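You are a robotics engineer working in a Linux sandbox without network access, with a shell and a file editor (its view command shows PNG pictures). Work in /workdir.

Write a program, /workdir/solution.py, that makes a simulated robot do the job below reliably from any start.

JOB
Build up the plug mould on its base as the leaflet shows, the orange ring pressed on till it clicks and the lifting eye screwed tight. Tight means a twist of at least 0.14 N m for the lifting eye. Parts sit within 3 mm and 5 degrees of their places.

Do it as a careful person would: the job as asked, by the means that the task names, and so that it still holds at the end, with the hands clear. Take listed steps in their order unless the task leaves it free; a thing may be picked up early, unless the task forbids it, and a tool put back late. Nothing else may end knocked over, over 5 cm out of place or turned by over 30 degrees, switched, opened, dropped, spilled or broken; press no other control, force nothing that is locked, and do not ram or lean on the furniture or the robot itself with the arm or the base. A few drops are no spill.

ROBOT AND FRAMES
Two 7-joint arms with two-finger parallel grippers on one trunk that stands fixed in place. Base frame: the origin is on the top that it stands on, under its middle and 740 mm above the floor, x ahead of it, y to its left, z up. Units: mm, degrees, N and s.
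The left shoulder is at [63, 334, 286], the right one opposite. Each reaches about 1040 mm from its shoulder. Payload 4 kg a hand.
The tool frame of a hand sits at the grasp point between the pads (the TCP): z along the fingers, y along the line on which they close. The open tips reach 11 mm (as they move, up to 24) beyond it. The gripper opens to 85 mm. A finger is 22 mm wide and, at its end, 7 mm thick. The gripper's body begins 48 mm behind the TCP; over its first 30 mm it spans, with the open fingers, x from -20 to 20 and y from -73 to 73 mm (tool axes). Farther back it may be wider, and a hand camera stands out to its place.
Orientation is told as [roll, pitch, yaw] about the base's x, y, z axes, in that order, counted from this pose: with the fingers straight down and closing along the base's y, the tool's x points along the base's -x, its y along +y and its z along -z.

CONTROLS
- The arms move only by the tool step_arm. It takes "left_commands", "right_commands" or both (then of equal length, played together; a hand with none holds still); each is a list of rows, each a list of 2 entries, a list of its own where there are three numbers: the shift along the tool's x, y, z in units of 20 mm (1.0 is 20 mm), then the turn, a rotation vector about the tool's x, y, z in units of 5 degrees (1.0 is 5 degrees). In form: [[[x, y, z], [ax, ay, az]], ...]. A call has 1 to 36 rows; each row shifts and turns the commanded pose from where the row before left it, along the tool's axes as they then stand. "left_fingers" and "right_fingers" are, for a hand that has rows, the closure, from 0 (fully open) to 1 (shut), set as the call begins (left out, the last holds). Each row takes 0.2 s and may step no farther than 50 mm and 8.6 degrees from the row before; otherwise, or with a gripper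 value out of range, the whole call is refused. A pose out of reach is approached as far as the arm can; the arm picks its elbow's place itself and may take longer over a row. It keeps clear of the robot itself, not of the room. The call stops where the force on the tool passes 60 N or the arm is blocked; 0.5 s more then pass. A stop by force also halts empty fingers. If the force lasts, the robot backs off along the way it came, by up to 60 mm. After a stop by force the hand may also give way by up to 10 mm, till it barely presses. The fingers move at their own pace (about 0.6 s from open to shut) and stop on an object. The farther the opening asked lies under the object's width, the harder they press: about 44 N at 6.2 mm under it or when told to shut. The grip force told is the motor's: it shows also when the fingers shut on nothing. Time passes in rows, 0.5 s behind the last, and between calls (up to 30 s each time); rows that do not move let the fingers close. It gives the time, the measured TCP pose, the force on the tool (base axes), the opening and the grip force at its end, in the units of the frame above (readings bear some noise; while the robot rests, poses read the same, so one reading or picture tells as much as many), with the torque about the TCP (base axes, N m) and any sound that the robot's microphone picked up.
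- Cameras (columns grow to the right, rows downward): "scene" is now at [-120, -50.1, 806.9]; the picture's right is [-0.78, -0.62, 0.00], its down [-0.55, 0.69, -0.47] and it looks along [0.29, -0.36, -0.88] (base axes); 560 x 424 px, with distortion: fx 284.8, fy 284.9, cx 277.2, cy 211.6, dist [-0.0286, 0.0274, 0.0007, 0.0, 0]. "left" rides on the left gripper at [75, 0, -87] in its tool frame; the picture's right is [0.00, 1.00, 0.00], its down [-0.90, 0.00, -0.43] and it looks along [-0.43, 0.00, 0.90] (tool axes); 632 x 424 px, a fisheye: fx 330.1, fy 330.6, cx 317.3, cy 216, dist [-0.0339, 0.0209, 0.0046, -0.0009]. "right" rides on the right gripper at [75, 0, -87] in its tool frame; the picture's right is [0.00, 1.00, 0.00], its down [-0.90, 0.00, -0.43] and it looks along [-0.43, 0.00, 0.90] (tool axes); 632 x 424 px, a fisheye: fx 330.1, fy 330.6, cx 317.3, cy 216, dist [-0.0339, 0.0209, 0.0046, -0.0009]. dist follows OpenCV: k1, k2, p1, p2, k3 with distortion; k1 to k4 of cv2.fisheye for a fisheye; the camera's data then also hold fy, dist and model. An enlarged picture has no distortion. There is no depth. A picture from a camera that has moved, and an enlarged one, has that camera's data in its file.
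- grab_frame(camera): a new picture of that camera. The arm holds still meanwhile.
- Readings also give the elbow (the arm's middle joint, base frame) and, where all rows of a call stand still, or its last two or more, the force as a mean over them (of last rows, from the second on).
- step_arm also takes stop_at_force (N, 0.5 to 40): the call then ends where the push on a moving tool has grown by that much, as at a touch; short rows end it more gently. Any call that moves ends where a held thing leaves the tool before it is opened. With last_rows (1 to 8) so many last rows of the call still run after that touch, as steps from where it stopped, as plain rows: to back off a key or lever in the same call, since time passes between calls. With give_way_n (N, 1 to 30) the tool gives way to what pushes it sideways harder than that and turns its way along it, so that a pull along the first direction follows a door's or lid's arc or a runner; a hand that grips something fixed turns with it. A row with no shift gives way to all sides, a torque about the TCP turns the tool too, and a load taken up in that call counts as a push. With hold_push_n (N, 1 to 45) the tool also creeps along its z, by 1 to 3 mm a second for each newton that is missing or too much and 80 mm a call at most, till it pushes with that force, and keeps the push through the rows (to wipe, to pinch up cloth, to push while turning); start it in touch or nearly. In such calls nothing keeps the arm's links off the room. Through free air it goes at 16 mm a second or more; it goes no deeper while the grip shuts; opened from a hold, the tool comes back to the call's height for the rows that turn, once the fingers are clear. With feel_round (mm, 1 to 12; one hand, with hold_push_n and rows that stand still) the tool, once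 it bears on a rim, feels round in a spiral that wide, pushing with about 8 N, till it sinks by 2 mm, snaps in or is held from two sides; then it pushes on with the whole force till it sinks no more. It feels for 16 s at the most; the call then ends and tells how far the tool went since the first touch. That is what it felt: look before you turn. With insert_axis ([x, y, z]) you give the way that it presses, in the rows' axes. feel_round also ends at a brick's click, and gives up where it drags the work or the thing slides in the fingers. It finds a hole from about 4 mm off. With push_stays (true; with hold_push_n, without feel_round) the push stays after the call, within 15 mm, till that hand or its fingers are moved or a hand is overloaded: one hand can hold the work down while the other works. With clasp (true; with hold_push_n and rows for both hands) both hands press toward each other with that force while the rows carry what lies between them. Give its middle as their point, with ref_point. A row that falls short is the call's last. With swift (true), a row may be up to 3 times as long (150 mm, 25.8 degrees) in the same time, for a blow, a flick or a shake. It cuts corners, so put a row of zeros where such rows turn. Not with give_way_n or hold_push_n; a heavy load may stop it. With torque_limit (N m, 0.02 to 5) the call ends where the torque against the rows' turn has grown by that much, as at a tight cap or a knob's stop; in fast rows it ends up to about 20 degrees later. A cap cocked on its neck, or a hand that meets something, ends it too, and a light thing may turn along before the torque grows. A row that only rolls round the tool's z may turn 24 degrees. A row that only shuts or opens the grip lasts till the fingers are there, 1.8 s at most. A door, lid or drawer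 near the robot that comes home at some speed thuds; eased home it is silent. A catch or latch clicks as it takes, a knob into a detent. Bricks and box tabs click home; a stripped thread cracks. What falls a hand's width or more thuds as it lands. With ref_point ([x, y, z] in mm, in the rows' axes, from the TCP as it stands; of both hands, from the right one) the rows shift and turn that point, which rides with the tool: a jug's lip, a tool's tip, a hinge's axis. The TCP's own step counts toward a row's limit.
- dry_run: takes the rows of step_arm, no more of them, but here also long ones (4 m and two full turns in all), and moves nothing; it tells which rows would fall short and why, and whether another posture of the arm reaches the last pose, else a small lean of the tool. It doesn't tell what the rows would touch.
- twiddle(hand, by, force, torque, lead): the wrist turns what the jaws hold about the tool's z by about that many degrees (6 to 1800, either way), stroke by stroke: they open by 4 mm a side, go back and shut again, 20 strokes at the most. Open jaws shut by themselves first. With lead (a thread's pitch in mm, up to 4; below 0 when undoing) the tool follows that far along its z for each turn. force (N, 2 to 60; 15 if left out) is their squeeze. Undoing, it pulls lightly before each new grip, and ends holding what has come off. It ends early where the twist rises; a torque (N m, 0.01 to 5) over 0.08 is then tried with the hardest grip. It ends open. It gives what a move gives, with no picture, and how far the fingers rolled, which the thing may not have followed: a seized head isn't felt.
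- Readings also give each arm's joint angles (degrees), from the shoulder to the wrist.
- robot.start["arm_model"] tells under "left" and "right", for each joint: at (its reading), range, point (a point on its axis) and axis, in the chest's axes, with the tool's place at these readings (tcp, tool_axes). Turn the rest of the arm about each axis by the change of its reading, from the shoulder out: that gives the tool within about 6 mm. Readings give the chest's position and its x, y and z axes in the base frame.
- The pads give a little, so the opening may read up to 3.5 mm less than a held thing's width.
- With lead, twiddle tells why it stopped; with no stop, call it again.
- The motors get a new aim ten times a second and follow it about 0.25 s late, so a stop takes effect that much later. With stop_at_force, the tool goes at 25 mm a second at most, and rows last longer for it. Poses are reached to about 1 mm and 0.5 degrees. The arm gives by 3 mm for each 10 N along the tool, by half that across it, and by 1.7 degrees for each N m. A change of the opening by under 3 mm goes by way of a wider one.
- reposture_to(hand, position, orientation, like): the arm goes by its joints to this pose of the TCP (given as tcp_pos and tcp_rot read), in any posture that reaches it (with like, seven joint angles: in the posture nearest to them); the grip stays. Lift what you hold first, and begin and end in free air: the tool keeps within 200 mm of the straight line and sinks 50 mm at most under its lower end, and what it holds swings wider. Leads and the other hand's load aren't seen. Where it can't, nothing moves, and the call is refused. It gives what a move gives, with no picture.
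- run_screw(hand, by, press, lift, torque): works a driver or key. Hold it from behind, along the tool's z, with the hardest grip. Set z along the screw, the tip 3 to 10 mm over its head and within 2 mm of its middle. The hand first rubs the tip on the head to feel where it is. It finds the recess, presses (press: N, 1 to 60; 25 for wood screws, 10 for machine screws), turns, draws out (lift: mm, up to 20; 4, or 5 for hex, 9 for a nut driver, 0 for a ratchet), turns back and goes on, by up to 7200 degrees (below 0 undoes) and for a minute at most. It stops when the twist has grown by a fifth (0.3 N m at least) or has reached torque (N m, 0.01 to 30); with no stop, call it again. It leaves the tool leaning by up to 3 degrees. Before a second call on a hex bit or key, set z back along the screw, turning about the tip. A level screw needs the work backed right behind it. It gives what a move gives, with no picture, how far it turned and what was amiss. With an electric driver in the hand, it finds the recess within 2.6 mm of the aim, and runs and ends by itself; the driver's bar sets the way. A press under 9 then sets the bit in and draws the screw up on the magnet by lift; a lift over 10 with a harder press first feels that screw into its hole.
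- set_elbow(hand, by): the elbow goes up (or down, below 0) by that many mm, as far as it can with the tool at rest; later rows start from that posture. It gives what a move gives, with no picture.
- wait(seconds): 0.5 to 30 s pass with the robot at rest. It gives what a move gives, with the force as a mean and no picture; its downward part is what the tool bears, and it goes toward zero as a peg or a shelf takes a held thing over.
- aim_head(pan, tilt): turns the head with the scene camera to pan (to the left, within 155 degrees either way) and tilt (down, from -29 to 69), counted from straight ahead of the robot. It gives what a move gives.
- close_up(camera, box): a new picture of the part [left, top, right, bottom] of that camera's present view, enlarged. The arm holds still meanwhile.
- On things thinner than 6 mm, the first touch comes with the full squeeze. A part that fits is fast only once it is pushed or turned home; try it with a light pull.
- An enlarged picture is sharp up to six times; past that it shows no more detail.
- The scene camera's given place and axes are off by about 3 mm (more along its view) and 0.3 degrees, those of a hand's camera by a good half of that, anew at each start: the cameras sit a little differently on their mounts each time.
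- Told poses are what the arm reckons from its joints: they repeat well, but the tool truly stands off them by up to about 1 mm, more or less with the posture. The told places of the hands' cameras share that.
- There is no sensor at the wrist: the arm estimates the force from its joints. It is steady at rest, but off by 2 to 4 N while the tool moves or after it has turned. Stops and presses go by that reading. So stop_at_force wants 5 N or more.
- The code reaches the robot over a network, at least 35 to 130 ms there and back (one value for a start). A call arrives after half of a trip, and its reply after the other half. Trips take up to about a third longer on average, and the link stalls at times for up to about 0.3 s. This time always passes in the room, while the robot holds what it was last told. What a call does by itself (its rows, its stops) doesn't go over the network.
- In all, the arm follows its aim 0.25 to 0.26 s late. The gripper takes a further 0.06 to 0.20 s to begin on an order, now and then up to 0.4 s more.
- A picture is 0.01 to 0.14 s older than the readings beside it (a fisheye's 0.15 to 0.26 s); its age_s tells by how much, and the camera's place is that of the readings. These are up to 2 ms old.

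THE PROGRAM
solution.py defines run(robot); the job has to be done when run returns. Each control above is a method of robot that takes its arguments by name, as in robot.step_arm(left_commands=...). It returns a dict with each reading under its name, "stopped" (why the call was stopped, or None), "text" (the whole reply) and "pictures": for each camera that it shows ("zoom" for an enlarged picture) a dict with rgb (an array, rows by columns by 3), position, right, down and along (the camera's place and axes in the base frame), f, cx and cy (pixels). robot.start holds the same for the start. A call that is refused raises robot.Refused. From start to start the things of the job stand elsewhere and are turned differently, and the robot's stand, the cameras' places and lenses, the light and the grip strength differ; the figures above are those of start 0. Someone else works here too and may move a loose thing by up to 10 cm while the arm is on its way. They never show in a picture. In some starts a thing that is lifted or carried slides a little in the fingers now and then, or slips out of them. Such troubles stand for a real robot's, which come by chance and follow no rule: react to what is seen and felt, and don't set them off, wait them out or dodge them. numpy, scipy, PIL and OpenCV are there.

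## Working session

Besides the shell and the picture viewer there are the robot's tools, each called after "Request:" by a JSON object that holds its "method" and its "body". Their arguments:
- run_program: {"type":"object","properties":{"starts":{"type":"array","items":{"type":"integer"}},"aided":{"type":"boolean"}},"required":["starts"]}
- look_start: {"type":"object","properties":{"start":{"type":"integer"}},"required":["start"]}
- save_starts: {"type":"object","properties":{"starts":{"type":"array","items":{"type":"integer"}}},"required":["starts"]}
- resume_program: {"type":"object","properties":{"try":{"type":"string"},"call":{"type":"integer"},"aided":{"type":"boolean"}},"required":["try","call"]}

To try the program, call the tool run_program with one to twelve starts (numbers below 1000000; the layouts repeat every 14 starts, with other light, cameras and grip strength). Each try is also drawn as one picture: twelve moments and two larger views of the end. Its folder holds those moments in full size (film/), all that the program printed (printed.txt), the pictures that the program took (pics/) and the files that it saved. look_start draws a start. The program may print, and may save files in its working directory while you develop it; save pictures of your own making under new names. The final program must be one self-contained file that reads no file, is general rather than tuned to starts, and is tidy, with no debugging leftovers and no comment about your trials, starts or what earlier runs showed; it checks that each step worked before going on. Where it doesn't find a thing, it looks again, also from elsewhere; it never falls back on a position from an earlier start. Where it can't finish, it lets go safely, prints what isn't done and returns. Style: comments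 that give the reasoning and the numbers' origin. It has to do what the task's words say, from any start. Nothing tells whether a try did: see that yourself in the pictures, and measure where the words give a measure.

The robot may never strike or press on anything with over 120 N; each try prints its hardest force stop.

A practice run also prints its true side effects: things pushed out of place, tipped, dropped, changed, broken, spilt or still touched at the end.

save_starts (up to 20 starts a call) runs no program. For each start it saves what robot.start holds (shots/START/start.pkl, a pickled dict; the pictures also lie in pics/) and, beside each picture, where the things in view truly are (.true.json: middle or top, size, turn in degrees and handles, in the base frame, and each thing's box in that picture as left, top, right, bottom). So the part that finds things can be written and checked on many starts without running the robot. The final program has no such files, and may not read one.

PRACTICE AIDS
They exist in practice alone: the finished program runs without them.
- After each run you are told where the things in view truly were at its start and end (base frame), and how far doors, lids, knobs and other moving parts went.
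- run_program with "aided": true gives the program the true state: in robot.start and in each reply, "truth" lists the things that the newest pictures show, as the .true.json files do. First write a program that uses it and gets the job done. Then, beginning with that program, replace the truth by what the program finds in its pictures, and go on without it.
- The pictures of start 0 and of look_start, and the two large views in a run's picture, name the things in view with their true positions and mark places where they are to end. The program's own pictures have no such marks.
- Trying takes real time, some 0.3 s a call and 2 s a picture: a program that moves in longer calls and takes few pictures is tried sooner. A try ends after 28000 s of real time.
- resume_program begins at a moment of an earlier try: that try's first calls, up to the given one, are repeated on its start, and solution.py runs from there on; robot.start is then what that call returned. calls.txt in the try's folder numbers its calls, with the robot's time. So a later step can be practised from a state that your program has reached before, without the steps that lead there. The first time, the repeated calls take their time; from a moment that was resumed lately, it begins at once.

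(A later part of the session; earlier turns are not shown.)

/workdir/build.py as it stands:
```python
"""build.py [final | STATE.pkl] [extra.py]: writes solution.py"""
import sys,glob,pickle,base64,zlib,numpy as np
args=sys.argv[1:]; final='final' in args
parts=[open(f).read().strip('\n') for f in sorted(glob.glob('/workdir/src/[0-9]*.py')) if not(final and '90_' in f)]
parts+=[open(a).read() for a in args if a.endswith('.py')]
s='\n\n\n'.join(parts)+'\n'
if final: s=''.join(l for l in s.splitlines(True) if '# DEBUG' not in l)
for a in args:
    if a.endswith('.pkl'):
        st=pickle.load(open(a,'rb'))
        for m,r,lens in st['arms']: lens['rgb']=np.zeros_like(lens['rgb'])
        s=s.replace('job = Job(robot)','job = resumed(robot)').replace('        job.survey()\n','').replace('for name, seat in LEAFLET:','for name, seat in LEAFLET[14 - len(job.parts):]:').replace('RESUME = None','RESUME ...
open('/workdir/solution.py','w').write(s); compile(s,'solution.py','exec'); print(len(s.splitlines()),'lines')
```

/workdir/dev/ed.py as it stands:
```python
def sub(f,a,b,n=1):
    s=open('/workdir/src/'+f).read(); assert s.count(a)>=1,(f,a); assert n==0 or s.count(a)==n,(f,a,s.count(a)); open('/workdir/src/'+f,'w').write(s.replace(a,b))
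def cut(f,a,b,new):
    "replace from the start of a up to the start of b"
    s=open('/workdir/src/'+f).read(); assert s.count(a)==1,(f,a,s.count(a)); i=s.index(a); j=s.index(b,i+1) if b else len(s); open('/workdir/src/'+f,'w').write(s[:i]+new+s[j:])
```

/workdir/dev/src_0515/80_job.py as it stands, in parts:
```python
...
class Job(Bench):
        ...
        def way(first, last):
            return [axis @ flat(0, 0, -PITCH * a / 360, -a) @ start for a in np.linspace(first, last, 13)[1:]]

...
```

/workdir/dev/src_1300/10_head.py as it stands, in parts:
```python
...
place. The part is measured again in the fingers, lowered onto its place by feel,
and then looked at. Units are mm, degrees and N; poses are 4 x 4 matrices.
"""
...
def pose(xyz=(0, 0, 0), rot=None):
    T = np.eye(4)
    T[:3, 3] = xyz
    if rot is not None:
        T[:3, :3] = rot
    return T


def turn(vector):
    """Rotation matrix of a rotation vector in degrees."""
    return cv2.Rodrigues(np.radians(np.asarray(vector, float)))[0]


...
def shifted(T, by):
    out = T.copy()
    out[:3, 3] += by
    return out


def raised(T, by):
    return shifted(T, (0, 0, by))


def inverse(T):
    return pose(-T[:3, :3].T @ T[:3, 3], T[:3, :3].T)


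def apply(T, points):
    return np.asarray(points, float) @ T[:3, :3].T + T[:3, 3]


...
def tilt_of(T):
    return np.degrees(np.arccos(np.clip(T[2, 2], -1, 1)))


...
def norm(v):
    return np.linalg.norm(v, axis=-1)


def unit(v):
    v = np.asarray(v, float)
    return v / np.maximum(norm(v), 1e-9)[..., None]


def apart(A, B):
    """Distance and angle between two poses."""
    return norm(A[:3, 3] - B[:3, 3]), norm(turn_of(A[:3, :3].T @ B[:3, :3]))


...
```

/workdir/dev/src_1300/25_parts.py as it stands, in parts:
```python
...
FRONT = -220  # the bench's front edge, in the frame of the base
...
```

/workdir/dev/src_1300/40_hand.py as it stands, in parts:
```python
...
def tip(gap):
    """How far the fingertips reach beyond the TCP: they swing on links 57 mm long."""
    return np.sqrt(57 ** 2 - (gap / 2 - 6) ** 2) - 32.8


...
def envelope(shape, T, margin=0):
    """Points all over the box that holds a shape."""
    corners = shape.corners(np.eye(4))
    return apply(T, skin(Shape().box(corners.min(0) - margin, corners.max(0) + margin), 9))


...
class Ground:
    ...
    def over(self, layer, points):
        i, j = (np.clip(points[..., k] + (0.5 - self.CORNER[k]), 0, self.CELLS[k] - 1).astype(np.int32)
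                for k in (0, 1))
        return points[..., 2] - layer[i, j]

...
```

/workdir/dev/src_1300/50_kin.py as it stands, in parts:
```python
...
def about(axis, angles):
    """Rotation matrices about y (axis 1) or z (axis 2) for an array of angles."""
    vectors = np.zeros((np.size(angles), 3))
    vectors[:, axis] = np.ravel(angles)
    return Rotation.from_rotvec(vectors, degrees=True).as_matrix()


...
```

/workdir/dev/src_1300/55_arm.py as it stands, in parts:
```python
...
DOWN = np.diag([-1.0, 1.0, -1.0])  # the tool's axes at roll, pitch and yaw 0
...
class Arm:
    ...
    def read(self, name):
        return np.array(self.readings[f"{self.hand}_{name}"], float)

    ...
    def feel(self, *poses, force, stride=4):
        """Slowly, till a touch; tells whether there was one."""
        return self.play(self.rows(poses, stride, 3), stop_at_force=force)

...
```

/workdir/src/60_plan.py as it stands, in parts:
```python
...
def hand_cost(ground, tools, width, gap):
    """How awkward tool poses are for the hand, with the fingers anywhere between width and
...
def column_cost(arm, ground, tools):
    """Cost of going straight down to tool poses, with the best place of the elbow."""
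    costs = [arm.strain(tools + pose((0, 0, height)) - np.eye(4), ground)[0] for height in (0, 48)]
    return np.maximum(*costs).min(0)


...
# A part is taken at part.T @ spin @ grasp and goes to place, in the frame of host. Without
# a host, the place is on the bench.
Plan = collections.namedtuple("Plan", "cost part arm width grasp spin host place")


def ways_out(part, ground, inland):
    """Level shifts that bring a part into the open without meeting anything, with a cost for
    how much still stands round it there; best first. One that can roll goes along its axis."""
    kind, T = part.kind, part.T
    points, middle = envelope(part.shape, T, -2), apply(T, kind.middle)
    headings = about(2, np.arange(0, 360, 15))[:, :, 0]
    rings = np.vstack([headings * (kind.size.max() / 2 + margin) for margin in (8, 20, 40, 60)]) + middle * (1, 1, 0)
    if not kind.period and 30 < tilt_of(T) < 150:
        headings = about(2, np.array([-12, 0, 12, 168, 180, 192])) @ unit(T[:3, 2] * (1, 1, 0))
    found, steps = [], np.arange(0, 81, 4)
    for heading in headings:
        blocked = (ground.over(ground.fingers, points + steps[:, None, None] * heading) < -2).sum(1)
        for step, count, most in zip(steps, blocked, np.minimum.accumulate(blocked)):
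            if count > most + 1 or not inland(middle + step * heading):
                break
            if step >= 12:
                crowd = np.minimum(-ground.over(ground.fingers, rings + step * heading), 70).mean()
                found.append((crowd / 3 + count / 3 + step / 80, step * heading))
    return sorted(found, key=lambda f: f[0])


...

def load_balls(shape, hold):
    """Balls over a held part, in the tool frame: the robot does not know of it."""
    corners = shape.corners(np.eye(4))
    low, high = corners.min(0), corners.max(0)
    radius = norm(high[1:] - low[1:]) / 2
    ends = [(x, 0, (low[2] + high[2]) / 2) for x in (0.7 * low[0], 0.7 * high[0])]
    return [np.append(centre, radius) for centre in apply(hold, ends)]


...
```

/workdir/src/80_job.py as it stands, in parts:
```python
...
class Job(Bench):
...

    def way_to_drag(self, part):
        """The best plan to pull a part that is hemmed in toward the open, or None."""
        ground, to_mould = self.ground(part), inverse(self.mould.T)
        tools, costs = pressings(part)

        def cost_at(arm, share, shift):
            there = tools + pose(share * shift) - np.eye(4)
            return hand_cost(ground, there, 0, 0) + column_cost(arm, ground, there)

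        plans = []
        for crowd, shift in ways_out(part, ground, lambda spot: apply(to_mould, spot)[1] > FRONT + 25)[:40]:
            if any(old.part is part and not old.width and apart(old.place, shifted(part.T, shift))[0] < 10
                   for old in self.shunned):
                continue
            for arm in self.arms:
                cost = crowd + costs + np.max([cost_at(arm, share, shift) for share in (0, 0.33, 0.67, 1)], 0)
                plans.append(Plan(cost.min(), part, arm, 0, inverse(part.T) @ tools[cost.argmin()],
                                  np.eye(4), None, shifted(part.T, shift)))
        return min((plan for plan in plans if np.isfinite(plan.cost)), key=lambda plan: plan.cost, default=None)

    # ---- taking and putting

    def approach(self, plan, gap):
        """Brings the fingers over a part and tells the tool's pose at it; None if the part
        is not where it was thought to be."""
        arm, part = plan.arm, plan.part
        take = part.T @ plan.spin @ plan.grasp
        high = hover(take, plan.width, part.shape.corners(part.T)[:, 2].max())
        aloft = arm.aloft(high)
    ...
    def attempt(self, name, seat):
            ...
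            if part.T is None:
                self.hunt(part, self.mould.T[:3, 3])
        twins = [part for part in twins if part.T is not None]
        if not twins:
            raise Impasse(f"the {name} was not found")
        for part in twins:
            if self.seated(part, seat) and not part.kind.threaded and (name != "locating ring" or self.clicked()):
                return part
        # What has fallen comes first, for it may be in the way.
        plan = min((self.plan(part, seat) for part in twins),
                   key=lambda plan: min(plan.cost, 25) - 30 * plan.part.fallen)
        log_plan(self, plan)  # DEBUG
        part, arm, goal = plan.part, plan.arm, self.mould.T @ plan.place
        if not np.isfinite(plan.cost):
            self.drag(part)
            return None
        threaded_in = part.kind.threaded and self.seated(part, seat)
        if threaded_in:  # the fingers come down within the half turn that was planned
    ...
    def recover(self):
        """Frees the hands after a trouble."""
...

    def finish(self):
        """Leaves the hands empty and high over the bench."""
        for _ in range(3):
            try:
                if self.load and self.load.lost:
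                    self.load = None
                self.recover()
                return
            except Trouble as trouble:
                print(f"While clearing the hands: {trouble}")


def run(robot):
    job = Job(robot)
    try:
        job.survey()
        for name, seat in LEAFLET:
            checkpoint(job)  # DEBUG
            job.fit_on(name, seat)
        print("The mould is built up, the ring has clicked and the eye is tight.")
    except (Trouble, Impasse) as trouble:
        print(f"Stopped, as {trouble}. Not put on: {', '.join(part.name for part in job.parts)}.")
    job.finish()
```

View /workdir/runs/032_start45/film.png

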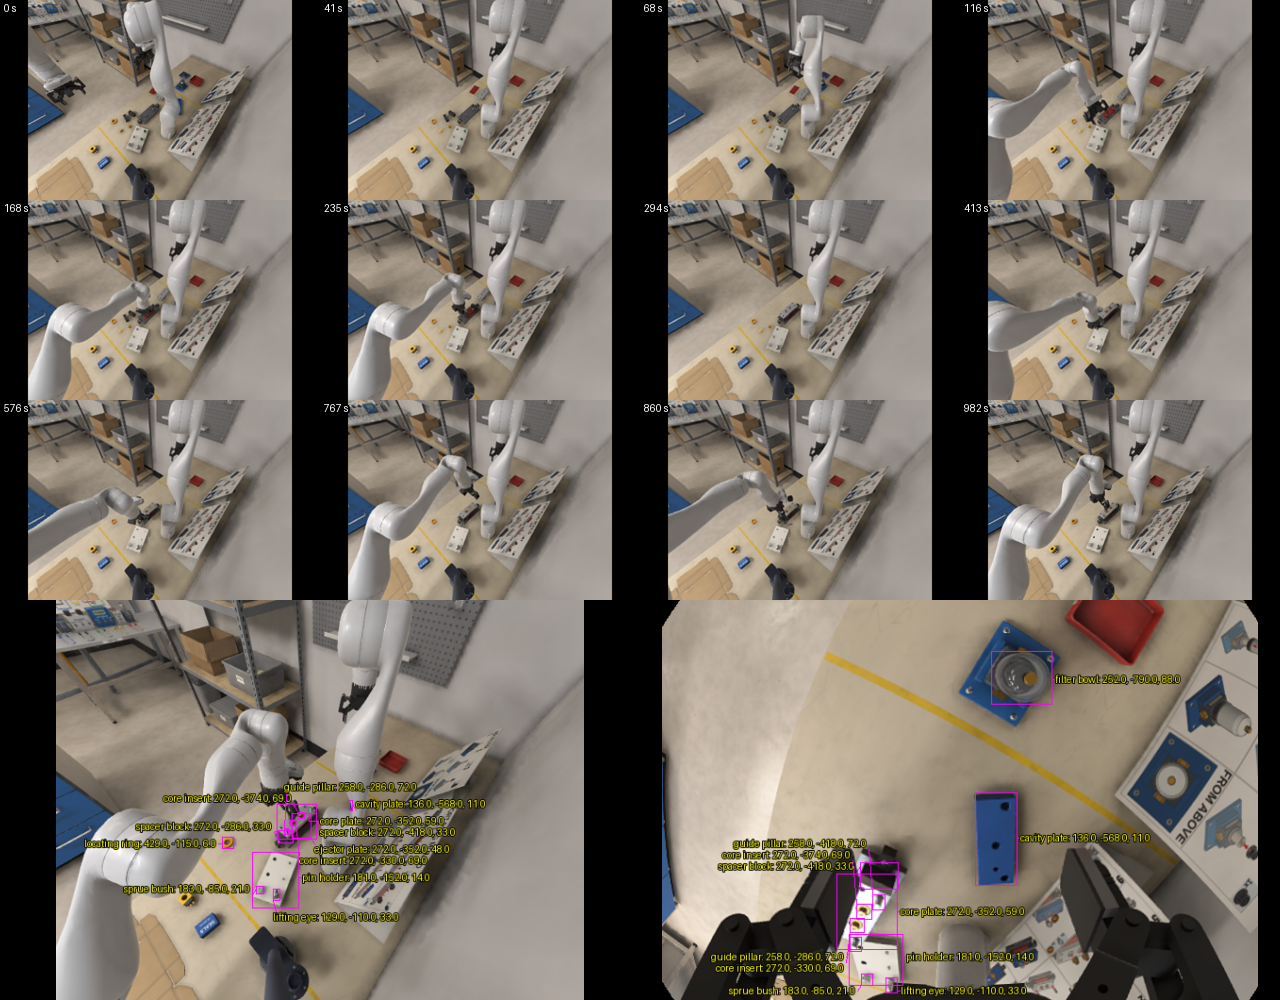

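```bash
cd /workdir && cat src/25_parts.py
```

```text
# ---------------------------------------------------------------- the kit
# Sizes were measured in pictures taken from several sides. Each part's frame lies in the
# middle of its underside, x along its length and y toward the back of the mould. The
# outlines of the plates are half a mm under their true size, for their edges are broken.


def base_shape():
    shape = Shape().block(179, 83, 0, 16, y=-0.3, weight=0.7)
    for s in BOTH:
        for x, y, top in ((66, -16, 61.2), (66, 16, 26), (38, 13, 49.3)):
            shape.rod(s * x, y, 16, top, 3.95, 1.5)
        shape.box((s * 84, -12, 0), (s * 118, 12, 25)).post(s * 102, 0, 25, 30, 6)  # a clamp
    return shape


SOCKETS = ((-60, -30), (0, -30), (60, -30))  # the holder's wide holes
HOLDER_TOP = 18


def holder_shape():
    shape = Shape(3.0).block(169.6, 103.6, 0, HOLDER_TOP)
    for x, y in SOCKETS:
        shape.hole(x, y, HOLDER_TOP, 7.4, 0)
    return shape.post(-60, 30, 0, 28, 3.5).post(0, 30, 0, 28, 3.5)  # the springs' pegs


def ejector_shape():
    shape = Shape().block(99.6, 51.6, 0, 12)
    for s in BOTH:
        shape.hole(s * 38, 13, 12, 4.3, 1, 0).rod(s * 22, 0, 12, 63, 2.45, 1.1)
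    return shape


def spring_shape():
    """Where the coils start is not known, so only the outline round them all is modelled."""
    shape = Shape(1.0).hoop(flat(0, 0, 20.1), 5.9, 2.6).hoop(flat(0, 0, 1.9), 5.9, 2.6)
    shape.post(0, 0, 1.9, 20.1, 7).post(0, 0, 0.4, 21.6, 6)
    return shape.tube([(0, 0, z) for z in np.arange(3.0, 20)], (0, 0, 1), 7.1, 0.7)


def spacer_shape():
    shape = Shape(1.5).block(23.5, 57.5, 0, 34)
    for s in BOTH:
        shape.hole(0, s * 16, 34, 4.25, 1).hole(0, s * 16, 0, 4.25, 1, up=-1)
    return shape


def core_shape():
    shape = Shape().block(155.5, 57.5, 0, 18)
    for s in BOTH:
        shape.hole(s * 66, 14, 18, 6.2, 1, 5).hole(s * 66, -16, 18, 4.23, 1, 0)
        shape.hole(s * 22, 0, 18, 12.3, 1, 8).circle(s * 22, 0, 8, 4, 0.5, (s * 22, 0, 18, 13.3))
        shape.hole(s * 66, -16, 0, 4.23, 1, up=-1).hole(s * 22, 0, 0, 3.6, 1, up=-1)
    return shape


def insert_shape():
    shape = Shape(1.0).rod(0, 0, 0, 10, 11.95, 1, 1).rod(0, 0, 10, 22, 7.95, 1)
    return shape.hole(0, 0, 22, 3, 0.4).hole(0, 0, 0, 3, 0.4, up=-1)


def pillar_shape():
    return Shape(1.0).rod(0, 0, 0, 34, 6, 1.5, 1.5)


def cavity_shape():
    shape = Shape().block(155.5, 57.5, 0, 22).hole(0, 0, 22, 6.28, 0.9).hole(46, 0, 22, 4.17, 0.9)
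    for s in BOTH:
        shape.hole(s * 66, 14, 22, 6.38, 1, 0).hole(s * 66, 14, 0, 6.38, 1, up=-1)
        shape.hole(s * 22, 0, 0, 9, 1, up=-1)
    return shape.hole(0, 0, 0, 6.28, 0.9, up=-1)


def bush_shape():
    shape = Shape(1.0).rod(0, 0, 22, 34, 11, 1.2).rod(0, 0, 0, 22, 6, 0, 1.5)
    return shape.hole(0, 0, 34, 2.1, 0)


def ring_shape():
    shape = Shape(1.5).rod(0, 0, 0, 11, 20.95, 0.8, 0.8)
    return shape.hole(0, 0, 11, 11.4, 1.2, 1).hole(0, 0, 0, 11.4, 1.2, up=-1)


def eye_shape():
    shape = Shape(1.0).rod(0, 0, 0, 11, 4, 0, 1).rod(0, 0, 11, 18.5, 9.5, 2)
    return shape.hoop(pose((0, 0, 33.5), turn((90, 0, 0))), 12.5, 8)


SIDE, OVER = (0, 90, 0), (0, 180, 0)
ACROSS, ALONG, ENDS = (0, 0, 0), (0, 0, 90), (90, 0, 0)  # turn the y axis onto y, x and z


class Kind:
    """What is known of one kind of thing.

    period: the turn about its z axis after which it looks the same (0 if it is round).
    grips: the yaw of the closing line from the y axis, the width there, and the heights
        that the fingertips may reach down to, best first.
    entry: how far above its place a part first touches what guides it.
    rough: how far the shape may be off the true edges.
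    falls: the turns from upright in which it can come to rest.
    waists: where it can be gripped after a fall: the closing line, the width there, and
        the heights at which that line may cross the part's axis, best first.
    stands: whether it is safe on the bench; if not, it waits in the holder.
    reversible: whether it is the same upside down.
    """

    def __init__(self, shape, period, hue=None, grips=(), entry=0.0, falls=(), waists=(), rough=0.1,
                 stands=True, reversible=False, threaded=False):
        self.shape, self.period, self.hue, self.grips, self.entry = shape, period, hue, grips, entry
        self.falls, self.waists, self.rough = falls, waists, rough
        self.stands, self.reversible, self.threaded = stands, reversible, threaded
        self.size = np.ptp(shape.corners(np.eye(4)), axis=0)
        self.height = shape.corners(np.eye(4))[:, 2].max()
        self.middle = np.array([0, 0, self.height / 2])

    def alike(self, A, B):
        """Whether two turns about the upright leave it looking the same."""
        return not self.period or abs(wrap(yaw_of(A) - yaw_of(B), self.period)) < 1

    def rested(self, fall):
        """Its pose after a turn, on the bench and with its middle over the origin."""
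        T = pose(rot=turn(fall)) @ pose(-self.middle)
        return raised(T, -self.shape.corners(T)[:, 2].min())

    def turned(self, T, axes):
        """A pose with other axes, but with the middle where T has it."""
        return pose(apply(T, self.middle), axes) @ pose(-self.middle)

    def squared(self, T):
        """The nearest pose that is upright or upside down."""
        return self.turned(T, turn(np.degrees(np.cross(T[:3, 2], (0, 0, np.sign(T[2, 2]))))) @ T[:3, :3])

    def plainest(self, T):
        """Of the poses that look like T, the one that is most nearly upright and has its y axis level."""
        axes = T[:3, :3] @ turn(OVER) if self.reversible and T[2, 2] < 0 else T[:3, :3]
        if not self.period and abs(T[2, 2]) < 0.999:
            level = unit(np.cross((0, 0, 1), axes[:, 2]))
            axes = np.column_stack([np.cross(level, axes[:, 2]), level, axes[:, 2]])
        return self.turned(T, axes)


KINDS = {
    "base": Kind(base_shape(), 360),
    "holder": Kind(holder_shape(), 360),
    "ejector plate": Kind(ejector_shape(), 360, "red", [(0, 52, (2, 3.5))], 33.5,
                          [(115, 0, 0), (-115, 0, 0)], [(ACROSS, 52, (6, 9)), (ALONG, 49, (50, 58))]),
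    "return spring": Kind(spring_shape(), 0, "green", [(0, 15, (5, 8, 11))], 21.5,
                          [SIDE], [(ACROSS, 15, (11, 5, 17)), (ENDS, 22, (11,))], rough=1.0, reversible=True),
    "spacer block": Kind(spacer_shape(), 180, None, [(0, 58, (10, 15, 20)), (90, 24, (10, 15, 20))], 45,
                         [SIDE, (90, 0, 0)], [(ACROSS, 58, (17, 6, 28)), (ALONG, 24, (17, 6, 28))],
                         reversible=True),
    "core plate": Kind(core_shape(), 360, None, [(0, 58, (2.5, 5))], 29,
                       [SIDE, OVER], [(ACROSS, 58, (9, 4, 14))]),
    "core insert": Kind(insert_shape(), 0, "yellow", [(0, 16, (12.5, 14))], 21,
                        [(0, 108, 0), OVER], [(ACROSS, 24, (5, 3, 7)), (ENDS, 22, (11,))]),
    "guide pillar": Kind(pillar_shape(), 0, None, [(0, 12, (16.5, 19, 22))], 13,
                         [SIDE], [(ACROSS, 12, (17, 6, 28)), (ENDS, 34, (17,))], stands=False, reversible=True),
    "cavity plate": Kind(cavity_shape(), 360, "blue", [(0, 58, (3, 6))], 22,
                         [SIDE, OVER], [(ACROSS, 58, (11, 4, 18))]),
    "sprue bush": Kind(bush_shape(), 0, None, [(0, 22, (23.5, 25))], 22,
                       [(0, 76, 0), OVER], [(ACROSS, 22, (27.5, 25, 30)), (ENDS, 34, (17,))], stands=False),
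    "locating ring": Kind(ring_shape(), 0, "yellow", [(0, 42, (2, 3.5))], 12,
                          [SIDE], [(ACROSS, 42, (5.5, 3, 8))], reversible=True),
    "lifting eye": Kind(eye_shape(), 180, None, [(0, 8, (24, 28)), (90, 33, (24, 28))], 11,
                        [(101, 0, 0)], [(ALONG, 33, (33.5,))], rough=0.7, stands=False, threaded=True),
}

# The leaflet's order, with each part's place in the frame of the base.
LEAFLET = [("ejector plate", (0, 0, 16)),
           ("return spring", (-38, 13, 28)), ("return spring", (38, 13, 28)),
           ("spacer block", (-66, 0, 16)), ("spacer block", (66, 0, 16)),
           ("core plate", (0, 0, 50)),
           ("core insert", (-22, 0, 58)), ("core insert", (22, 0, 58)),
           ("guide pillar", (-66, 14, 55)), ("guide pillar", (66, 14, 55)),
           ("cavity plate", (0, 0, 68)), ("sprue bush", (0, 0, 68)),
           ("locating ring", (0, 0, 90)), ("lifting eye", (46, 0, 79))]

# Where the small parts stand in the holder, in its frame.
RACK = [("return spring", (-60, 30, 18)), ("return spring", (0, 30, 18)),
        ("lifting eye", (60, 30, 7)), ("guide pillar", (-60, -30, 4)),
        ("guide pillar", (0, -30, 4)), ("sprue bush", (60, -30, 4))]


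FRONT = -220  # the bench's front edge, in the frame of the base


def surroundings():
    """Room that the arms keep out of, in the frame of the base: the leaflets that lean at
    the back of the bench, the wall, and the neighbours' things beyond the yellow tapes."""
    shape = Shape()
    for z in range(0, 270, 30):
        shape.box((-1500, 274 + 0.43 * z, 0), (1500, 1500, z + 30))
    shape.box((-1500, 470, 0), (1500, 1500, 2000))
    shape.box((-499, -27, 0), (-377, 69, 14)).box((-482, -20, 0), (-394, 62, 140))  # a filter on its plate
    shape.box((428, -103, 0), (475, -45, 32)).box((413, 18, 0), (482, 74, 30))  # a coil and a carton
    return shape.box((-900, FRONT, 0), (-540, 272, 45)).box((520, FRONT, 0), (900, 272, 45))
```

View /workdir/runs/032_start45/v0387_placed_guide_pillar.jpg

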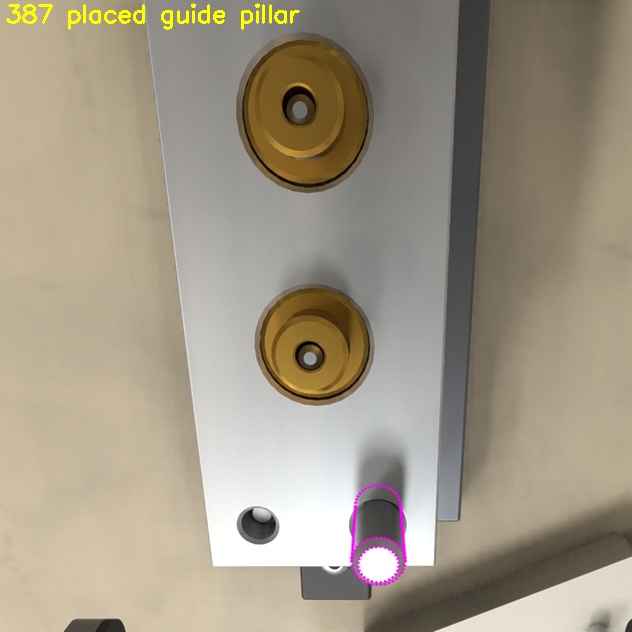

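```bash
cd /workdir && cp -r src dev/src_1425 && cat src/75_load.py && cat dev/ed.py && sed -n 1,60p dev/t_plan.py
```

```text
# ---------------------------------------------------------------- a part in the fingers

def doubted(change, usual, doubt):
    """The part of a measured change that is put down to an error of the size doubt. Changes
    are of the usual size as a rule, but one that is far beyond both is believed."""
    spread = usual ** 2 + max(change ** 2 - 4 * (usual ** 2 + doubt ** 2), 0)
    return change * doubt ** 2 / (spread + doubt ** 2)


def withdrawn(tool, height):
    """The tool higher up, by a way that runs along the pads."""
    way = (0, 0, 1) - tool[2, 1] * tool[:3, 1]
    return shifted(tool, height * way / way[2])


def hover(tool, width, top):
    """The tool raised so that the fingertips are 22 mm over a height."""
    return withdrawn(tool, max(top + 22 - fingertips(tool, width), 0))


class Load:
    """A part that an arm holds. hold is its pose in the tool frame."""

    def __init__(self, arm, part, width, hold):
        self.arm, self.part, self.width, self.hold = arm, part, width, hold
        self.source = self.T[:3, 3]  # where it was last seen in the fingers
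        self.failures = 0            # how often it could not be set down

    @property
    def T(self):
        return self.arm.tool @ self.hold

    @property
    def lost(self):
        return self.arm.gap < self.width - 4.5  # the pads give by up to 3.5 mm

    def tool_for(self, T):
        return T @ inverse(self.hold)

    def seen(self, hiders=()):
        """The part's pose as the camera shows it, or as it was if the picture is not clear;
        and the camera's place. Between flat pads it can only slide along them and swing
        about the closing line."""
        if self.lost:
            raise Trouble(f"the {self.part.name} has slipped out of the fingers")
        arm, was, kind, shape = self.arm, self.T, self.part.kind, self.part.shape.lifted()
        self.source = was[:3, 3]
        pads = arm.tool @ pose((0, 0, tip(self.width) - 6))
        # Right beside the pads, their edges would be taken for the part's.
        hiders = [*hiders, (finger_shape(arm.gap - 2.5), arm.tool)]

        def merit(T):
            """A small slide is likelier than a large one."""
            return -0.03 * min(norm(shape.corners(T) - shape.corners(was)).max(), 5)

        # The wider the search, the better a chance match can be.
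        for slide, swing, step, clear in ((4, 9, 1, 0.55), (14, 24, 1.6, 0.72)):
            swing = 0.5 if kind.threaded else swing  # the eye's ring looks the same at any swing
            view = prepared(arm.look(around(shape, was, 4 + slide)), kind, was[:3, 3])
            T, score = seek(view, shape, was, (slide, 0, slide, 0, swing, 0),
                            (step, 1, step, 1, 1.5 * step, 1),
                            (slide / 2, 0.25, slide / 2, 0.25, swing / 2, 0.25), pads, hiders, 5, merit)
            show("held " + self.part.name, view, [(shape, T)], was)  # DEBUG
            note("held", self.part.name, (inverse(self.arm.tool) @ T - self.hold)[:3, 3], turn_of(inverse(self.arm.tool) @ T @ inverse(self.hold))[1], score, self.arm.gap, true_off(self.part, was))  # DEBUG
            if score > clear:
                return T, view.camera[:3, 3]
        return was, view.camera[:3, 3]

    def measure(self):
        """Finds how the part sits in the fingers now. One picture tells the distance and the
        tilt of a small part only by its size, so these count only as far as they stand out
        from the doubt about that size."""
        T, eye = self.seen()
        tool, kind = self.arm.tool, self.part.kind
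        middle = apply(T, kind.middle)
        sight = middle - eye
        depth = (middle - apply(self.T, kind.middle)) @ unit(sight)
        tilt = turn_of(inverse(tool) @ T @ inverse(self.hold))[1]
        T = moved(T, (0, 0, 0, 0, -doubted(tilt, 1.0, np.degrees(2 * kind.rough / kind.size.max())), 0),
                  pose(middle, tool[:3, :3]))
        T = shifted(T, -unit(sight) * doubted(depth, 0.7, norm(sight) * kind.rough / kind.size[:2].max()))
        self.hold = inverse(tool) @ T

    def slid(self, hiders):
        """How far the part has slid in the fingers, across the camera's line of sight."""
        T, eye = self.seen(hiders)
        middle = apply(T, self.part.kind.middle)
        return norm(np.cross(middle - apply(self.T, self.part.kind.middle), unit(middle - eye)))

    def shortfall(self, goal, floor):
        """How far over goal the part has to be let go, for the fingertips to stay above a height."""
        return max(floor - fingertips(self.tool_for(goal), self.width), 0)

    def carry(self, end, ground):
        """To a tool pose: on a low path with the part upright, or else high and by the joints."""
        arm = self.arm
        arm.move(raised(arm.tool, 25), stride=8)
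        for path in carry_paths(arm, arm.tool, end, self.part.shape, self.hold, ground)[:10]:
            if arm.reaches(*path[::2], end):
                arm.move(raised(arm.tool, max(path[0, 2, 3] - arm.tool[2, 3], 0)), *path[1:], end)
                return
        note("carry by joints")  # DEBUG
        arm.rise()
        aloft = arm.aloft(end)
        cost, joints = arm.strain(np.array([aloft, end]), ground)
        arm.swing(aloft, joints[cost.sum(1).argmin(), 0])
        arm.move(raised(end, 30), end)

    def outlook(self, host, place, ground):
        """A pose near the part's place from which the camera sees the host past the part."""
        arm, shape = self.arm, self.part.shape
        over = raised(self.tool_for(host.T @ place), self.part.kind.entry + 20)
        points = np.vstack([envelope(shape, self.hold), *hand_points(round(self.width))])
        best = (-np.inf, over)
        for along, across in itertools.product((0, -35, 35), (0, -35, 35, -70, 70)):
            aside = along * unit(over[:3, 0] * (1, 1, 0)) + across * over[:3, 1]
            way = np.array([shifted(over, share * aside) for share in np.linspace(0, 1, 6)])
            tool = raised(way[-1], max(0, 20 - ground.above(ground.body, way[1:], points).min()))
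            _, edges, _, _, weights = arm.view(arm.lens, tool, [(shape, self.hold)]).edges(host.shape, host.T)
            upper = edges[:, 2] > place[2, 3] - 15  # the edges that belong to the part's seat
            merit = (3 * np.log(min(weights[upper].sum(), 260) + 1) - norm(aside) / 70
                     - arm.strain(tool[None], ground, load_balls(shape, self.hold))[0].min())
            if merit > best[0]:
                best = merit, tool
        return best[1]

    def lower(self, goal, beyond=1.5):
        """Lowers the part toward goal till it touches; tells how far it stays above that. A
        push of some 20 N makes parts slide in the fingers, and the reading is off by up to 4."""
        arm, tool, left = self.arm, self.tool_for(goal), np.inf
        for _ in range(6):
            touched = arm.feel(raised(tool, -beyond), force=11, stride=2)
            before, left = left, arm.tool[2, 3] - tool[2, 3]
            note("down", bool(touched), arm.tool[:3, 3] - tool[:3, 3], turn_of(arm.tool @ inverse(tool)), arm.read("contact_force"))  # DEBUG
            if not touched or left < 1.5 or left > before - 1.5:
                break
            # After a stop the hand has given way to the side, so it goes on from there.
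            tool = shifted(tool, (arm.tool[:3, 3] - tool[:3, 3]) * (1, 1, 0))
        return left

    def feel_round(self):
        """Lets the robot search for the guide on whose rim the part has come down."""
        self.arm.play([STILL] * 3, feel_round=4, hold_push_n=9, insert_axis=(-self.arm.tool[2, :3]).tolist())

    def release(self):
        """Opens and rises straight up, past the part."""
        arm, top = self.arm, self.part.shape.corners(self.T)[:, 2].max()
        arm.grip(self.width + RELEASE)
        arm.move(hover(arm.tool, self.width, top), stride=12)
        arm.grip(OPEN)
def sub(f,a,b,n=1):
    s=open('/workdir/src/'+f).read(); assert s.count(a)>=1,(f,a); assert n==0 or s.count(a)==n,(f,a,s.count(a)); open('/workdir/src/'+f,'w').write(s.replace(a,b))
def cut(f,a,b,new):
    "replace from the start of a up to the start of b"
    s=open('/workdir/src/'+f).read(); assert s.count(a)==1,(f,a,s.count(a)); i=s.index(a); j=s.index(b,i+1) if b else len(s); open('/workdir/src/'+f,'w').write(s[:i]+new+s[j:])
"""offline: plans for all 14 layouts from the truth"""
import sys,json,glob,time
exec(open('/workdir/solution.py').read())
BASE={0:(222,-401,90),1:(222,-401,90),2:(222,-401,90),3:(272,-351,90),4:(222,-401,90),5:(272,-351,90),6:(512,-339,135.7),7:(222,-401,90),8:(222,-301,90),9:(512,-339,135.7),10:(272,-251,90),11:(222,-401,90),12:(222,-401,90),13:(222,-301,90)}
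def world(s):
    class R: start=pickle.load(open(f'/workdir/shots/{s}/start.pkl','rb'))
    job=Job(R); job.done=0; tr={}
    for f in glob.glob(f'/workdir/shots/{s}/pics/*.true.json'):
        for t in json.load(open(f))['things']: tr[(t['name'],*t['centre'][:2])]=t
    job.mould.T=flat(BASE[s][0],BASE[s][1],0,BASE[s][2]); tr=list(tr.values())
    b=next(t for t in tr if t['name']=='sprue bush'); job.settle_on(job.holder,flat(*b['centre'][:2],0,b['yaw'])@flat(-60,30))
    for p in job.parts:
        if p.T is None:
            t=next((t for t in tr if t['name']==p.name),None)
            if t: tr.remove(t); p.T=flat(*t['centre'][:2],0,t['yaw'])
    job.choose_rest(job.arms[0],[0]); job.choose_rest(job.arms[1],[60,45,30,15,0])
    return job
if __name__=='__main__':
  for s in map(int,sys.argv[1:]):
    job=world(s); out=[]; t0=time.time()
    for name,seat in LEAFLET:
        seat=np.array(seat,float)
        for leg in range(3):
            opts=[job.plan(p,seat) for p in job.parts if p.name==name and p.T is not None]
            if not opts: part=next(p for p in job.parts if p.name==name); out.append(name.upper()+'?'); break
            p=min(opts,key=lambda o:o.cost); part=p.part
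            out.append('%s:%s%+.0f/%.1f'%(name.split()[-1 if 'plate' not in name else 0][:4],p.arm.hand[0],np.degrees(np.arcsin(p.grasp[2,0])),p.cost)+('w%d'%p.width if 'eye' in name else ''))
            if p.host is job.mould or not np.isfinite(p.cost): break
            part.T=p.host.T@p.place if p.host else p.place; out[-1]+='>>'+text_of(part.T)
            job.racked.pop(part,None)
            if p.host: job.racked[part]=p.place
        job.parts.remove(part); job.racked.pop(part,None); job.mould.shape.join(part.shape,seat)
    print(s,' '.join(out),'%.0fs'%(time.time()-t0),flush=True)
```

```bash
cd /workdir && python3 build.py >/dev/null && ulimit -v 1800000 && (timeout 280 python3 dev/t_fall.py 7 52 75 14 > /tmp/a.txt 2>&1 & timeout 280 python3 dev/t_fall.py 1061 1018 1020 1089 > /tmp/b.txt 2>&1; wait); cat /tmp/a.txt /tmp/b.txt
```

```text
FAIL 7 L13 guide pillar <43.7 46.2 6.0 yaw 70.2 tilt 90.0> STUCK 2s
FAIL 52 L13 guide pillar <14.5 75.3 6.0 yaw -109.3 tilt 90.0> STUCK 9s
FAIL 75 L9 return spring <71.1 46.6 7.1 yaw 134.8 tilt 90.0> STUCK 2s
FAIL 14 L2 sprue bush <138.4 71.4 5.5 yaw 107.4 tilt 76.0> drag12/5.4 drag12/5.5 drag12/5.9 drag12/6.3 drag12/7.8 STUCK 56s
FAIL 1061 L13 guide pillar <11.2 82.5 6.0 yaw 105.1 tilt 90.0> STUCK 10s
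FAIL 1018 L12 guide pillar <98.1 43.4 6.0 yaw -55.2 tilt 90.0> drag44/5.6 drag20/5.9 STUCK 24s
FAIL 1020 L11 guide pillar <79.1 103.1 6.0 yaw 66.3 tilt 90.0> drag12/8.3 drag24/8.4 drag12/8.7 drag20/8.2 drag12/7.7 drag12/7.2 drag12/7.8 drag12/8.5 45s
FAIL 1089 L2 return spring <74.6 116.9 7.1 yaw 2.7 tilt 90.0> drag12/5.6 drag12/5.9 drag12/5.4 drag32/5.9 drag12/5.5 drag20/5.8 drag16/5.4 l5.1_ 50s
```

```bash
cd /workdir && python3 - <<'E'
exec(open('/workdir/dev/ed.py').read())
cut('60_plan.py','def ways_out(','def load_balls(','''def ways_out(part, ground, shoulders, inland):
    """Level shifts that bring a part into the open without meeting anything, best first. Their
    cost is for what still stands round it there, and for a shoulder that hangs over it."""
    kind, T = part.kind, part.T
    points, middle = envelope(part.shape, T, -2), apply(T, kind.middle)
    if ground.over(ground.fingers, np.append(middle[:2], points[:, 2].min())) < -5:
        return []  # it stands in a hole or on a peg
    headings = about(2, np.arange(0, 360, 15))[:, :, 0]
    rings = middle * (1, 1, 0) + np.vstack([headings * (kind.size.max() / 2 + m) for m in (8, 20, 40, 60)])
    if not kind.period and 30 < tilt_of(T) < 150:  # pulled across its axis, it would roll away
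        headings = about(2, np.array([-20, -10, 0, 10, 20, 160, 170, 180, 190, 200])) @ unit(T[:3, 2] * (1, 1, 0))
    found, steps = [], np.arange(0, 81, 4)
    for heading in headings:
        blocked = (ground.over(ground.fingers, points + steps[:, None, None] * heading) < -2).sum(1)
        for step, count, most in zip(steps, blocked, np.minimum.accumulate(blocked)):
            if count > most + 1 or not inland(middle + step * heading):
                break
            if step >= 12:
                crowd = np.minimum(-ground.over(ground.fingers, rings + step * heading), 70).mean()
                under = max(250 - norm((middle + step * heading - shoulders)[:, :2]).min(), 0)
                found.append((crowd / 3 + count / 3 + under / 12 + step / 80, step * heading))
    return sorted(found, key=lambda f: f[0])


def pressings(part):
    """Tool poses with the shut fingertips on top of a part, and their costs. A leaning fingertip
    bears with its edge, which has to run across a part that can roll."""
    corners = part.shape.corners(part.T)
    top = corners[corners[:, 2] > corners[:, 2].max() - 1].mean(0)
    tools = np.array([pose(top, turn((0, 0, yaw)) @ turn((0, tilt, 0)) @ DOWN)
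                      @ pose((11 * np.sign(tilt), 0, -tip(0)))
                      for yaw in range(0, 360, 10) for tilt in range(-50, 71, 10)])
    return tools, 4 * np.abs(tools[:, :3, 1] @ part.T[:3, 2]) * (tools[:, 2, 2] > -0.99)


''')
cut('80_job.py','    def way_to_drag(','    # ---- taking and putting','''    def way_to_drag(self, part):
        """The best plan to pull a part that is hemmed in toward the open, or None."""
        ground, to_mould = self.ground(part), inverse(self.mould.T)
        shoulders = np.array([arm.linkage.shoulder for arm in self.arms])
        tools, costs = pressings(part)

        def inland(spot):
            return apply(to_mould, spot)[1] > FRONT + 25

        def cost_at(arm, tools):
            return hand_cost(ground, tools, 0, 0) + column_cost(arm, ground, tools)

        plans, ways = [], ways_out(part, ground, shoulders, inland)
        tried = [old.place for old in self.shunned if old.part is part and not old.width]
        for arm in self.arms:
            free = np.isfinite(cost_at(arm, tools))
            for crowd, shift in ways if free.any() else ():
                place = shifted(part.T, shift)
                if all(apart(old, place)[0] > 10 for old in tried):
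                    along = [cost_at(arm, pose(share * shift) @ tools[free]) for share in (0, 0.33, 0.67, 1)]
                    cost = crowd + costs[free] + np.max(along, 0)
                    grasp = inverse(part.T) @ tools[free][cost.argmin()]
                    plans.append(Plan(cost.min(), part, arm, 0, grasp, np.eye(4), None, place))
        return min((p for p in plans if np.isfinite(p.cost)), key=lambda p: p.cost, default=None)

''')
E
python3 build.py && ulimit -v 1800000 && (timeout 500 python3 dev/t_fall.py 7 52 75 14 > /tmp/a.txt 2>&1 & timeout 500 python3 dev/t_fall.py 1061 1018 1020 1089 > /tmp/b.txt 2>&1; wait); cat /tmp/a.txt /tmp/b.txt
```

```text
2528 lines
FAIL 7 L13 guide pillar <43.7 46.2 6.0 yaw 70.2 tilt 90.0> drag12/19.2 drag12/18.4 drag20/19.2 drag12/18.3 drag12/18.6 drag28/19.3 drag12/18.7 drag16/19.4 37s
FAIL 52 L13 guide pillar <14.5 75.3 6.0 yaw -109.3 tilt 90.0> STUCK 3s
FAIL 75 L9 return spring <71.1 46.6 7.1 yaw 134.8 tilt 90.0> STUCK 2s
OK   14 L2 sprue bush <138.4 71.4 5.5 yaw 107.4 tilt 76.0> drag80/11.7 l2.7_ l2.0b 16s
FAIL 1061 L13 guide pillar <11.2 82.5 6.0 yaw 105.1 tilt 90.0> STUCK 3s
OK   1018 L12 guide pillar <98.1 43.4 6.0 yaw -55.2 tilt 90.0> drag12/16.0 drag64/10.2 l3.0_ l6.5h l0.5b 20s
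OK   1020 L11 guide pillar <79.1 103.1 6.0 yaw 66.3 tilt 90.0> drag48/23.3 l5.7_ r7.8h l1.3b 10s
OK   1089 L2 return spring <74.6 116.9 7.1 yaw 2.7 tilt 90.0> drag40/21.4 drag12/18.4 l6.4_ l6.9_ l1.8b 18s
```

```bash
cd /workdir && python3 - <<'E'
exec(open('/workdir/dev/ed.py').read())
cut('80_job.py','        plans, ways = [], ways_out(','    # ---- taking and putting','''        best, ways = None, ways_out(part, ground, shoulders, inland)
        tried = [old.place for old in self.shunned if old.part is part and not old.width]
        for arm in self.arms:
            free = np.isfinite(cost_at(arm, tools))
            for crowd, shift in ways if free.any() else ():
                place, least = shifted(part.T, shift), best.cost if best else np.inf
                if crowd < least and all(apart(old, place)[0] > 10 for old in tried):
                    along = [cost_at(arm, pose(share * shift) @ tools[free]) for share in (0, 0.33, 0.67, 1)]
                    cost = crowd + costs[free] + np.max(along, 0)
                    if cost.min() < least:
                        grasp = inverse(part.T) @ tools[free][cost.argmin()]
                        best = Plan(cost.min(), part, arm, 0, grasp, np.eye(4), None, place)
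        return best

''')
cut('80_job.py','    def finish(self):','def run(robot):','''    def finish(self):
        """Leaves the hands empty and high over the bench. A part for which no room is found
        is lowered where it is, till it rests on something."""
        for anywhere in (False, False, True, True):
            try:
                load = self.load
                if load and (load.lost or anywhere):
                    self.load = None
                    if not load.lost:
                        height = load.part.shape.corners(load.T)[:, 2].min()
                        load.arm.feel(raised(load.arm.tool, -height), force=11)
                self.recover()
                return
            except Trouble as trouble:
                print(f"While clearing the hands: {trouble}")


''')
sub('60_plan.py','''        headings = about(2, np.array([-20, -10, 0, 10, 20, 160, 170, 180, 190, 200])) @ unit(T[:3, 2] * (1, 1, 0))
''','''        near_axis = np.add.outer((0, 180), np.arange(-20, 21, 10)).ravel()
        headings = about(2, near_axis) @ unit(T[:3, 2] * (1, 1, 0))
''')
sub('60_plan.py','''# a host, the place is on the bench.
''','''# a host, the place is on the bench. With a width of 0, it is dragged there.
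''')
sub('80_job.py','''        # What has fallen comes first, for it may be in the way.
''','''        # What has fallen comes first, even if it is hard to fetch, for it may be in the way.
''')
sub('10_head.py','''and then looked at. Units''','''and then looked at. One that slips out is sought and set upright, after it has been
dragged into the open if need be. Units''')
E
python3 build.py && ulimit -v 1800000 && (timeout 500 python3 dev/t_fall.py 14 1018 > /tmp/a.txt 2>&1 & timeout 500 python3 dev/t_fall.py 1020 1089 > /tmp/b.txt 2>&1; wait); cat /tmp/a.txt /tmp/b.txt
(timeout 400 python3 dev/t_fall.py r 3000 300 > /tmp/a.txt 2>&1 & timeout 400 python3 dev/t_fall.py r 4000 300 > /tmp/b.txt 2>&1; wait); cat /tmp/a.txt /tmp/b.txt | wc -l; cat /tmp/a.txt /tmp/b.txt | grep -v '^OK' ; echo; cat /tmp/a.txt /tmp/b.txt | grep '^OK.*drag'
```

```text
2536 lines
OK   14 L2 sprue bush <138.4 71.4 5.5 yaw 107.4 tilt 76.0> drag80/11.7 l2.7_ l2.0b 11s
OK   1018 L12 guide pillar <98.1 43.4 6.0 yaw -55.2 tilt 90.0> drag12/16.0 drag64/10.2 l3.0_ l6.5h l0.5b 14s
OK   1020 L11 guide pillar <79.1 103.1 6.0 yaw 66.3 tilt 90.0> drag48/23.3 l5.7_ r7.8h l1.3b 12s
OK   1089 L2 return spring <74.6 116.9 7.1 yaw 2.7 tilt 90.0> drag40/21.4 drag12/18.4 l6.4_ l6.9_ l1.8b 20s
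177
FAIL 3005 L8 return spring <12.3 150.7 7.1 yaw -148.8 tilt 90.0> STUCK 2s
FAIL 4036 L13 return spring <20.8 87.5 7.1 yaw 123.2 tilt 90.0> drag20/15.9 drag24/14.2 drag12/13.8 drag20/14.7 drag12/14.9 drag12/15.8 l12.1_ r6.7_ 28s
FAIL 4045 L0 guide pillar <-43.2 39.4 22.0 yaw -178.5 tilt 90.0> STUCK 3s

OK   3002 L6 return spring <72.6 118.2 7.1 yaw -172.5 tilt 90.0> drag80/1.6 r5.9_ r0.5b 11s
OK   3008 L11 sprue bush <236.9 62.8 5.5 yaw 179.1 tilt 76.0> drag80/2.8 l2.6b 7s
OK   3012 L8 return spring <71.8 120.2 25.1 yaw -113.9 tilt 90.0> drag80/14.5 l6.3_ l0.6b 6s
OK   3048 L13 return spring <119.5 59.4 7.1 yaw 176.9 tilt 90.0> drag80/5.4 l2.3_ l6.4_ l0.6b 7s
OK   3052 L9 core insert <102.9 -21.0 14.1 yaw 93.1 tilt 108.0> drag64/1.9 l7.6_ r0.0b 12s
OK   3057 L2 lifting eye <146.3 9.8 12.6 yaw -145.9 tilt 101.0> drag80/6.7 l2.6_ r8.5h l2.7b 5s
OK   3058 L4 return spring <102.0 46.8 7.1 yaw -58.3 tilt 90.0> drag80/6.8 l8.9_ l1.8b 4s
OK   3068 L13 return spring <31.0 48.6 7.1 yaw 16.9 tilt 90.0> drag60/13.2 drag12/11.3 drag80/5.3 drag24/2.8 drag16/2.4 l2.3_ l6.9_ l1.1b 22s
OK   3073 L10 guide pillar <26.5 48.1 6.0 yaw 152.1 tilt 90.0> drag24/15.7 l3.7_ r5.6h l0.0b 7s
OK   3080 L13 guide pillar <180.9 54.0 6.0 yaw -168.9 tilt 90.0> drag80/3.3 l2.9_ l5.0h l0.0b 10s
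OK   4003 L1 return spring <129.6 98.5 7.1 yaw 82.3 tilt 90.0> drag76/17.9 drag12/12.0 drag16/13.4 drag12/13.0 drag16/14.0 l5.7_ r7.5_ l1.8b 28s
OK   4010 L6 return spring <170.3 86.0 7.1 yaw 132.9 tilt 90.0> drag64/1.2 r6.2_ r0.5b 6s
OK   4030 L3 return spring <-3.1 25.0 35.1 yaw -126.7 tilt 90.0> drag16/15.5 l4.0_ r7.4_ l1.7b 11s
OK   4032 L4 return spring <123.2 102.1 7.1 yaw -70.6 tilt 90.0> drag80/11.5 l3.6_ l7.3_ l1.8b 9s
OK   4039 L2 core insert <53.0 -54.3 14.1 yaw 159.2 tilt 108.0> drag64/2.5 l7.8_ l0.3b 11s
OK   4042 L11 return spring <96.4 90.8 7.1 yaw 113.2 tilt 90.0> drag80/13.2 l4.3_ r7.8_ l1.8b 9s
OK   4050 L11 sprue bush <192.0 48.8 5.5 yaw 152.6 tilt 76.0> drag80/4.0 l4.5h l0.7b 7s
OK   4075 L7 return spring <163.5 194.3 25.1 yaw -102.5 tilt 90.0> drag80/22.5 drag64/16.4 l3.8_ l7.7_ l2.0b 15s
OK   4076 L2 spacer block <23.1 -79.2 11.8 yaw -16.0 tilt 90.0> drag36/1.1 l4.7_ r0.6b 28s
```

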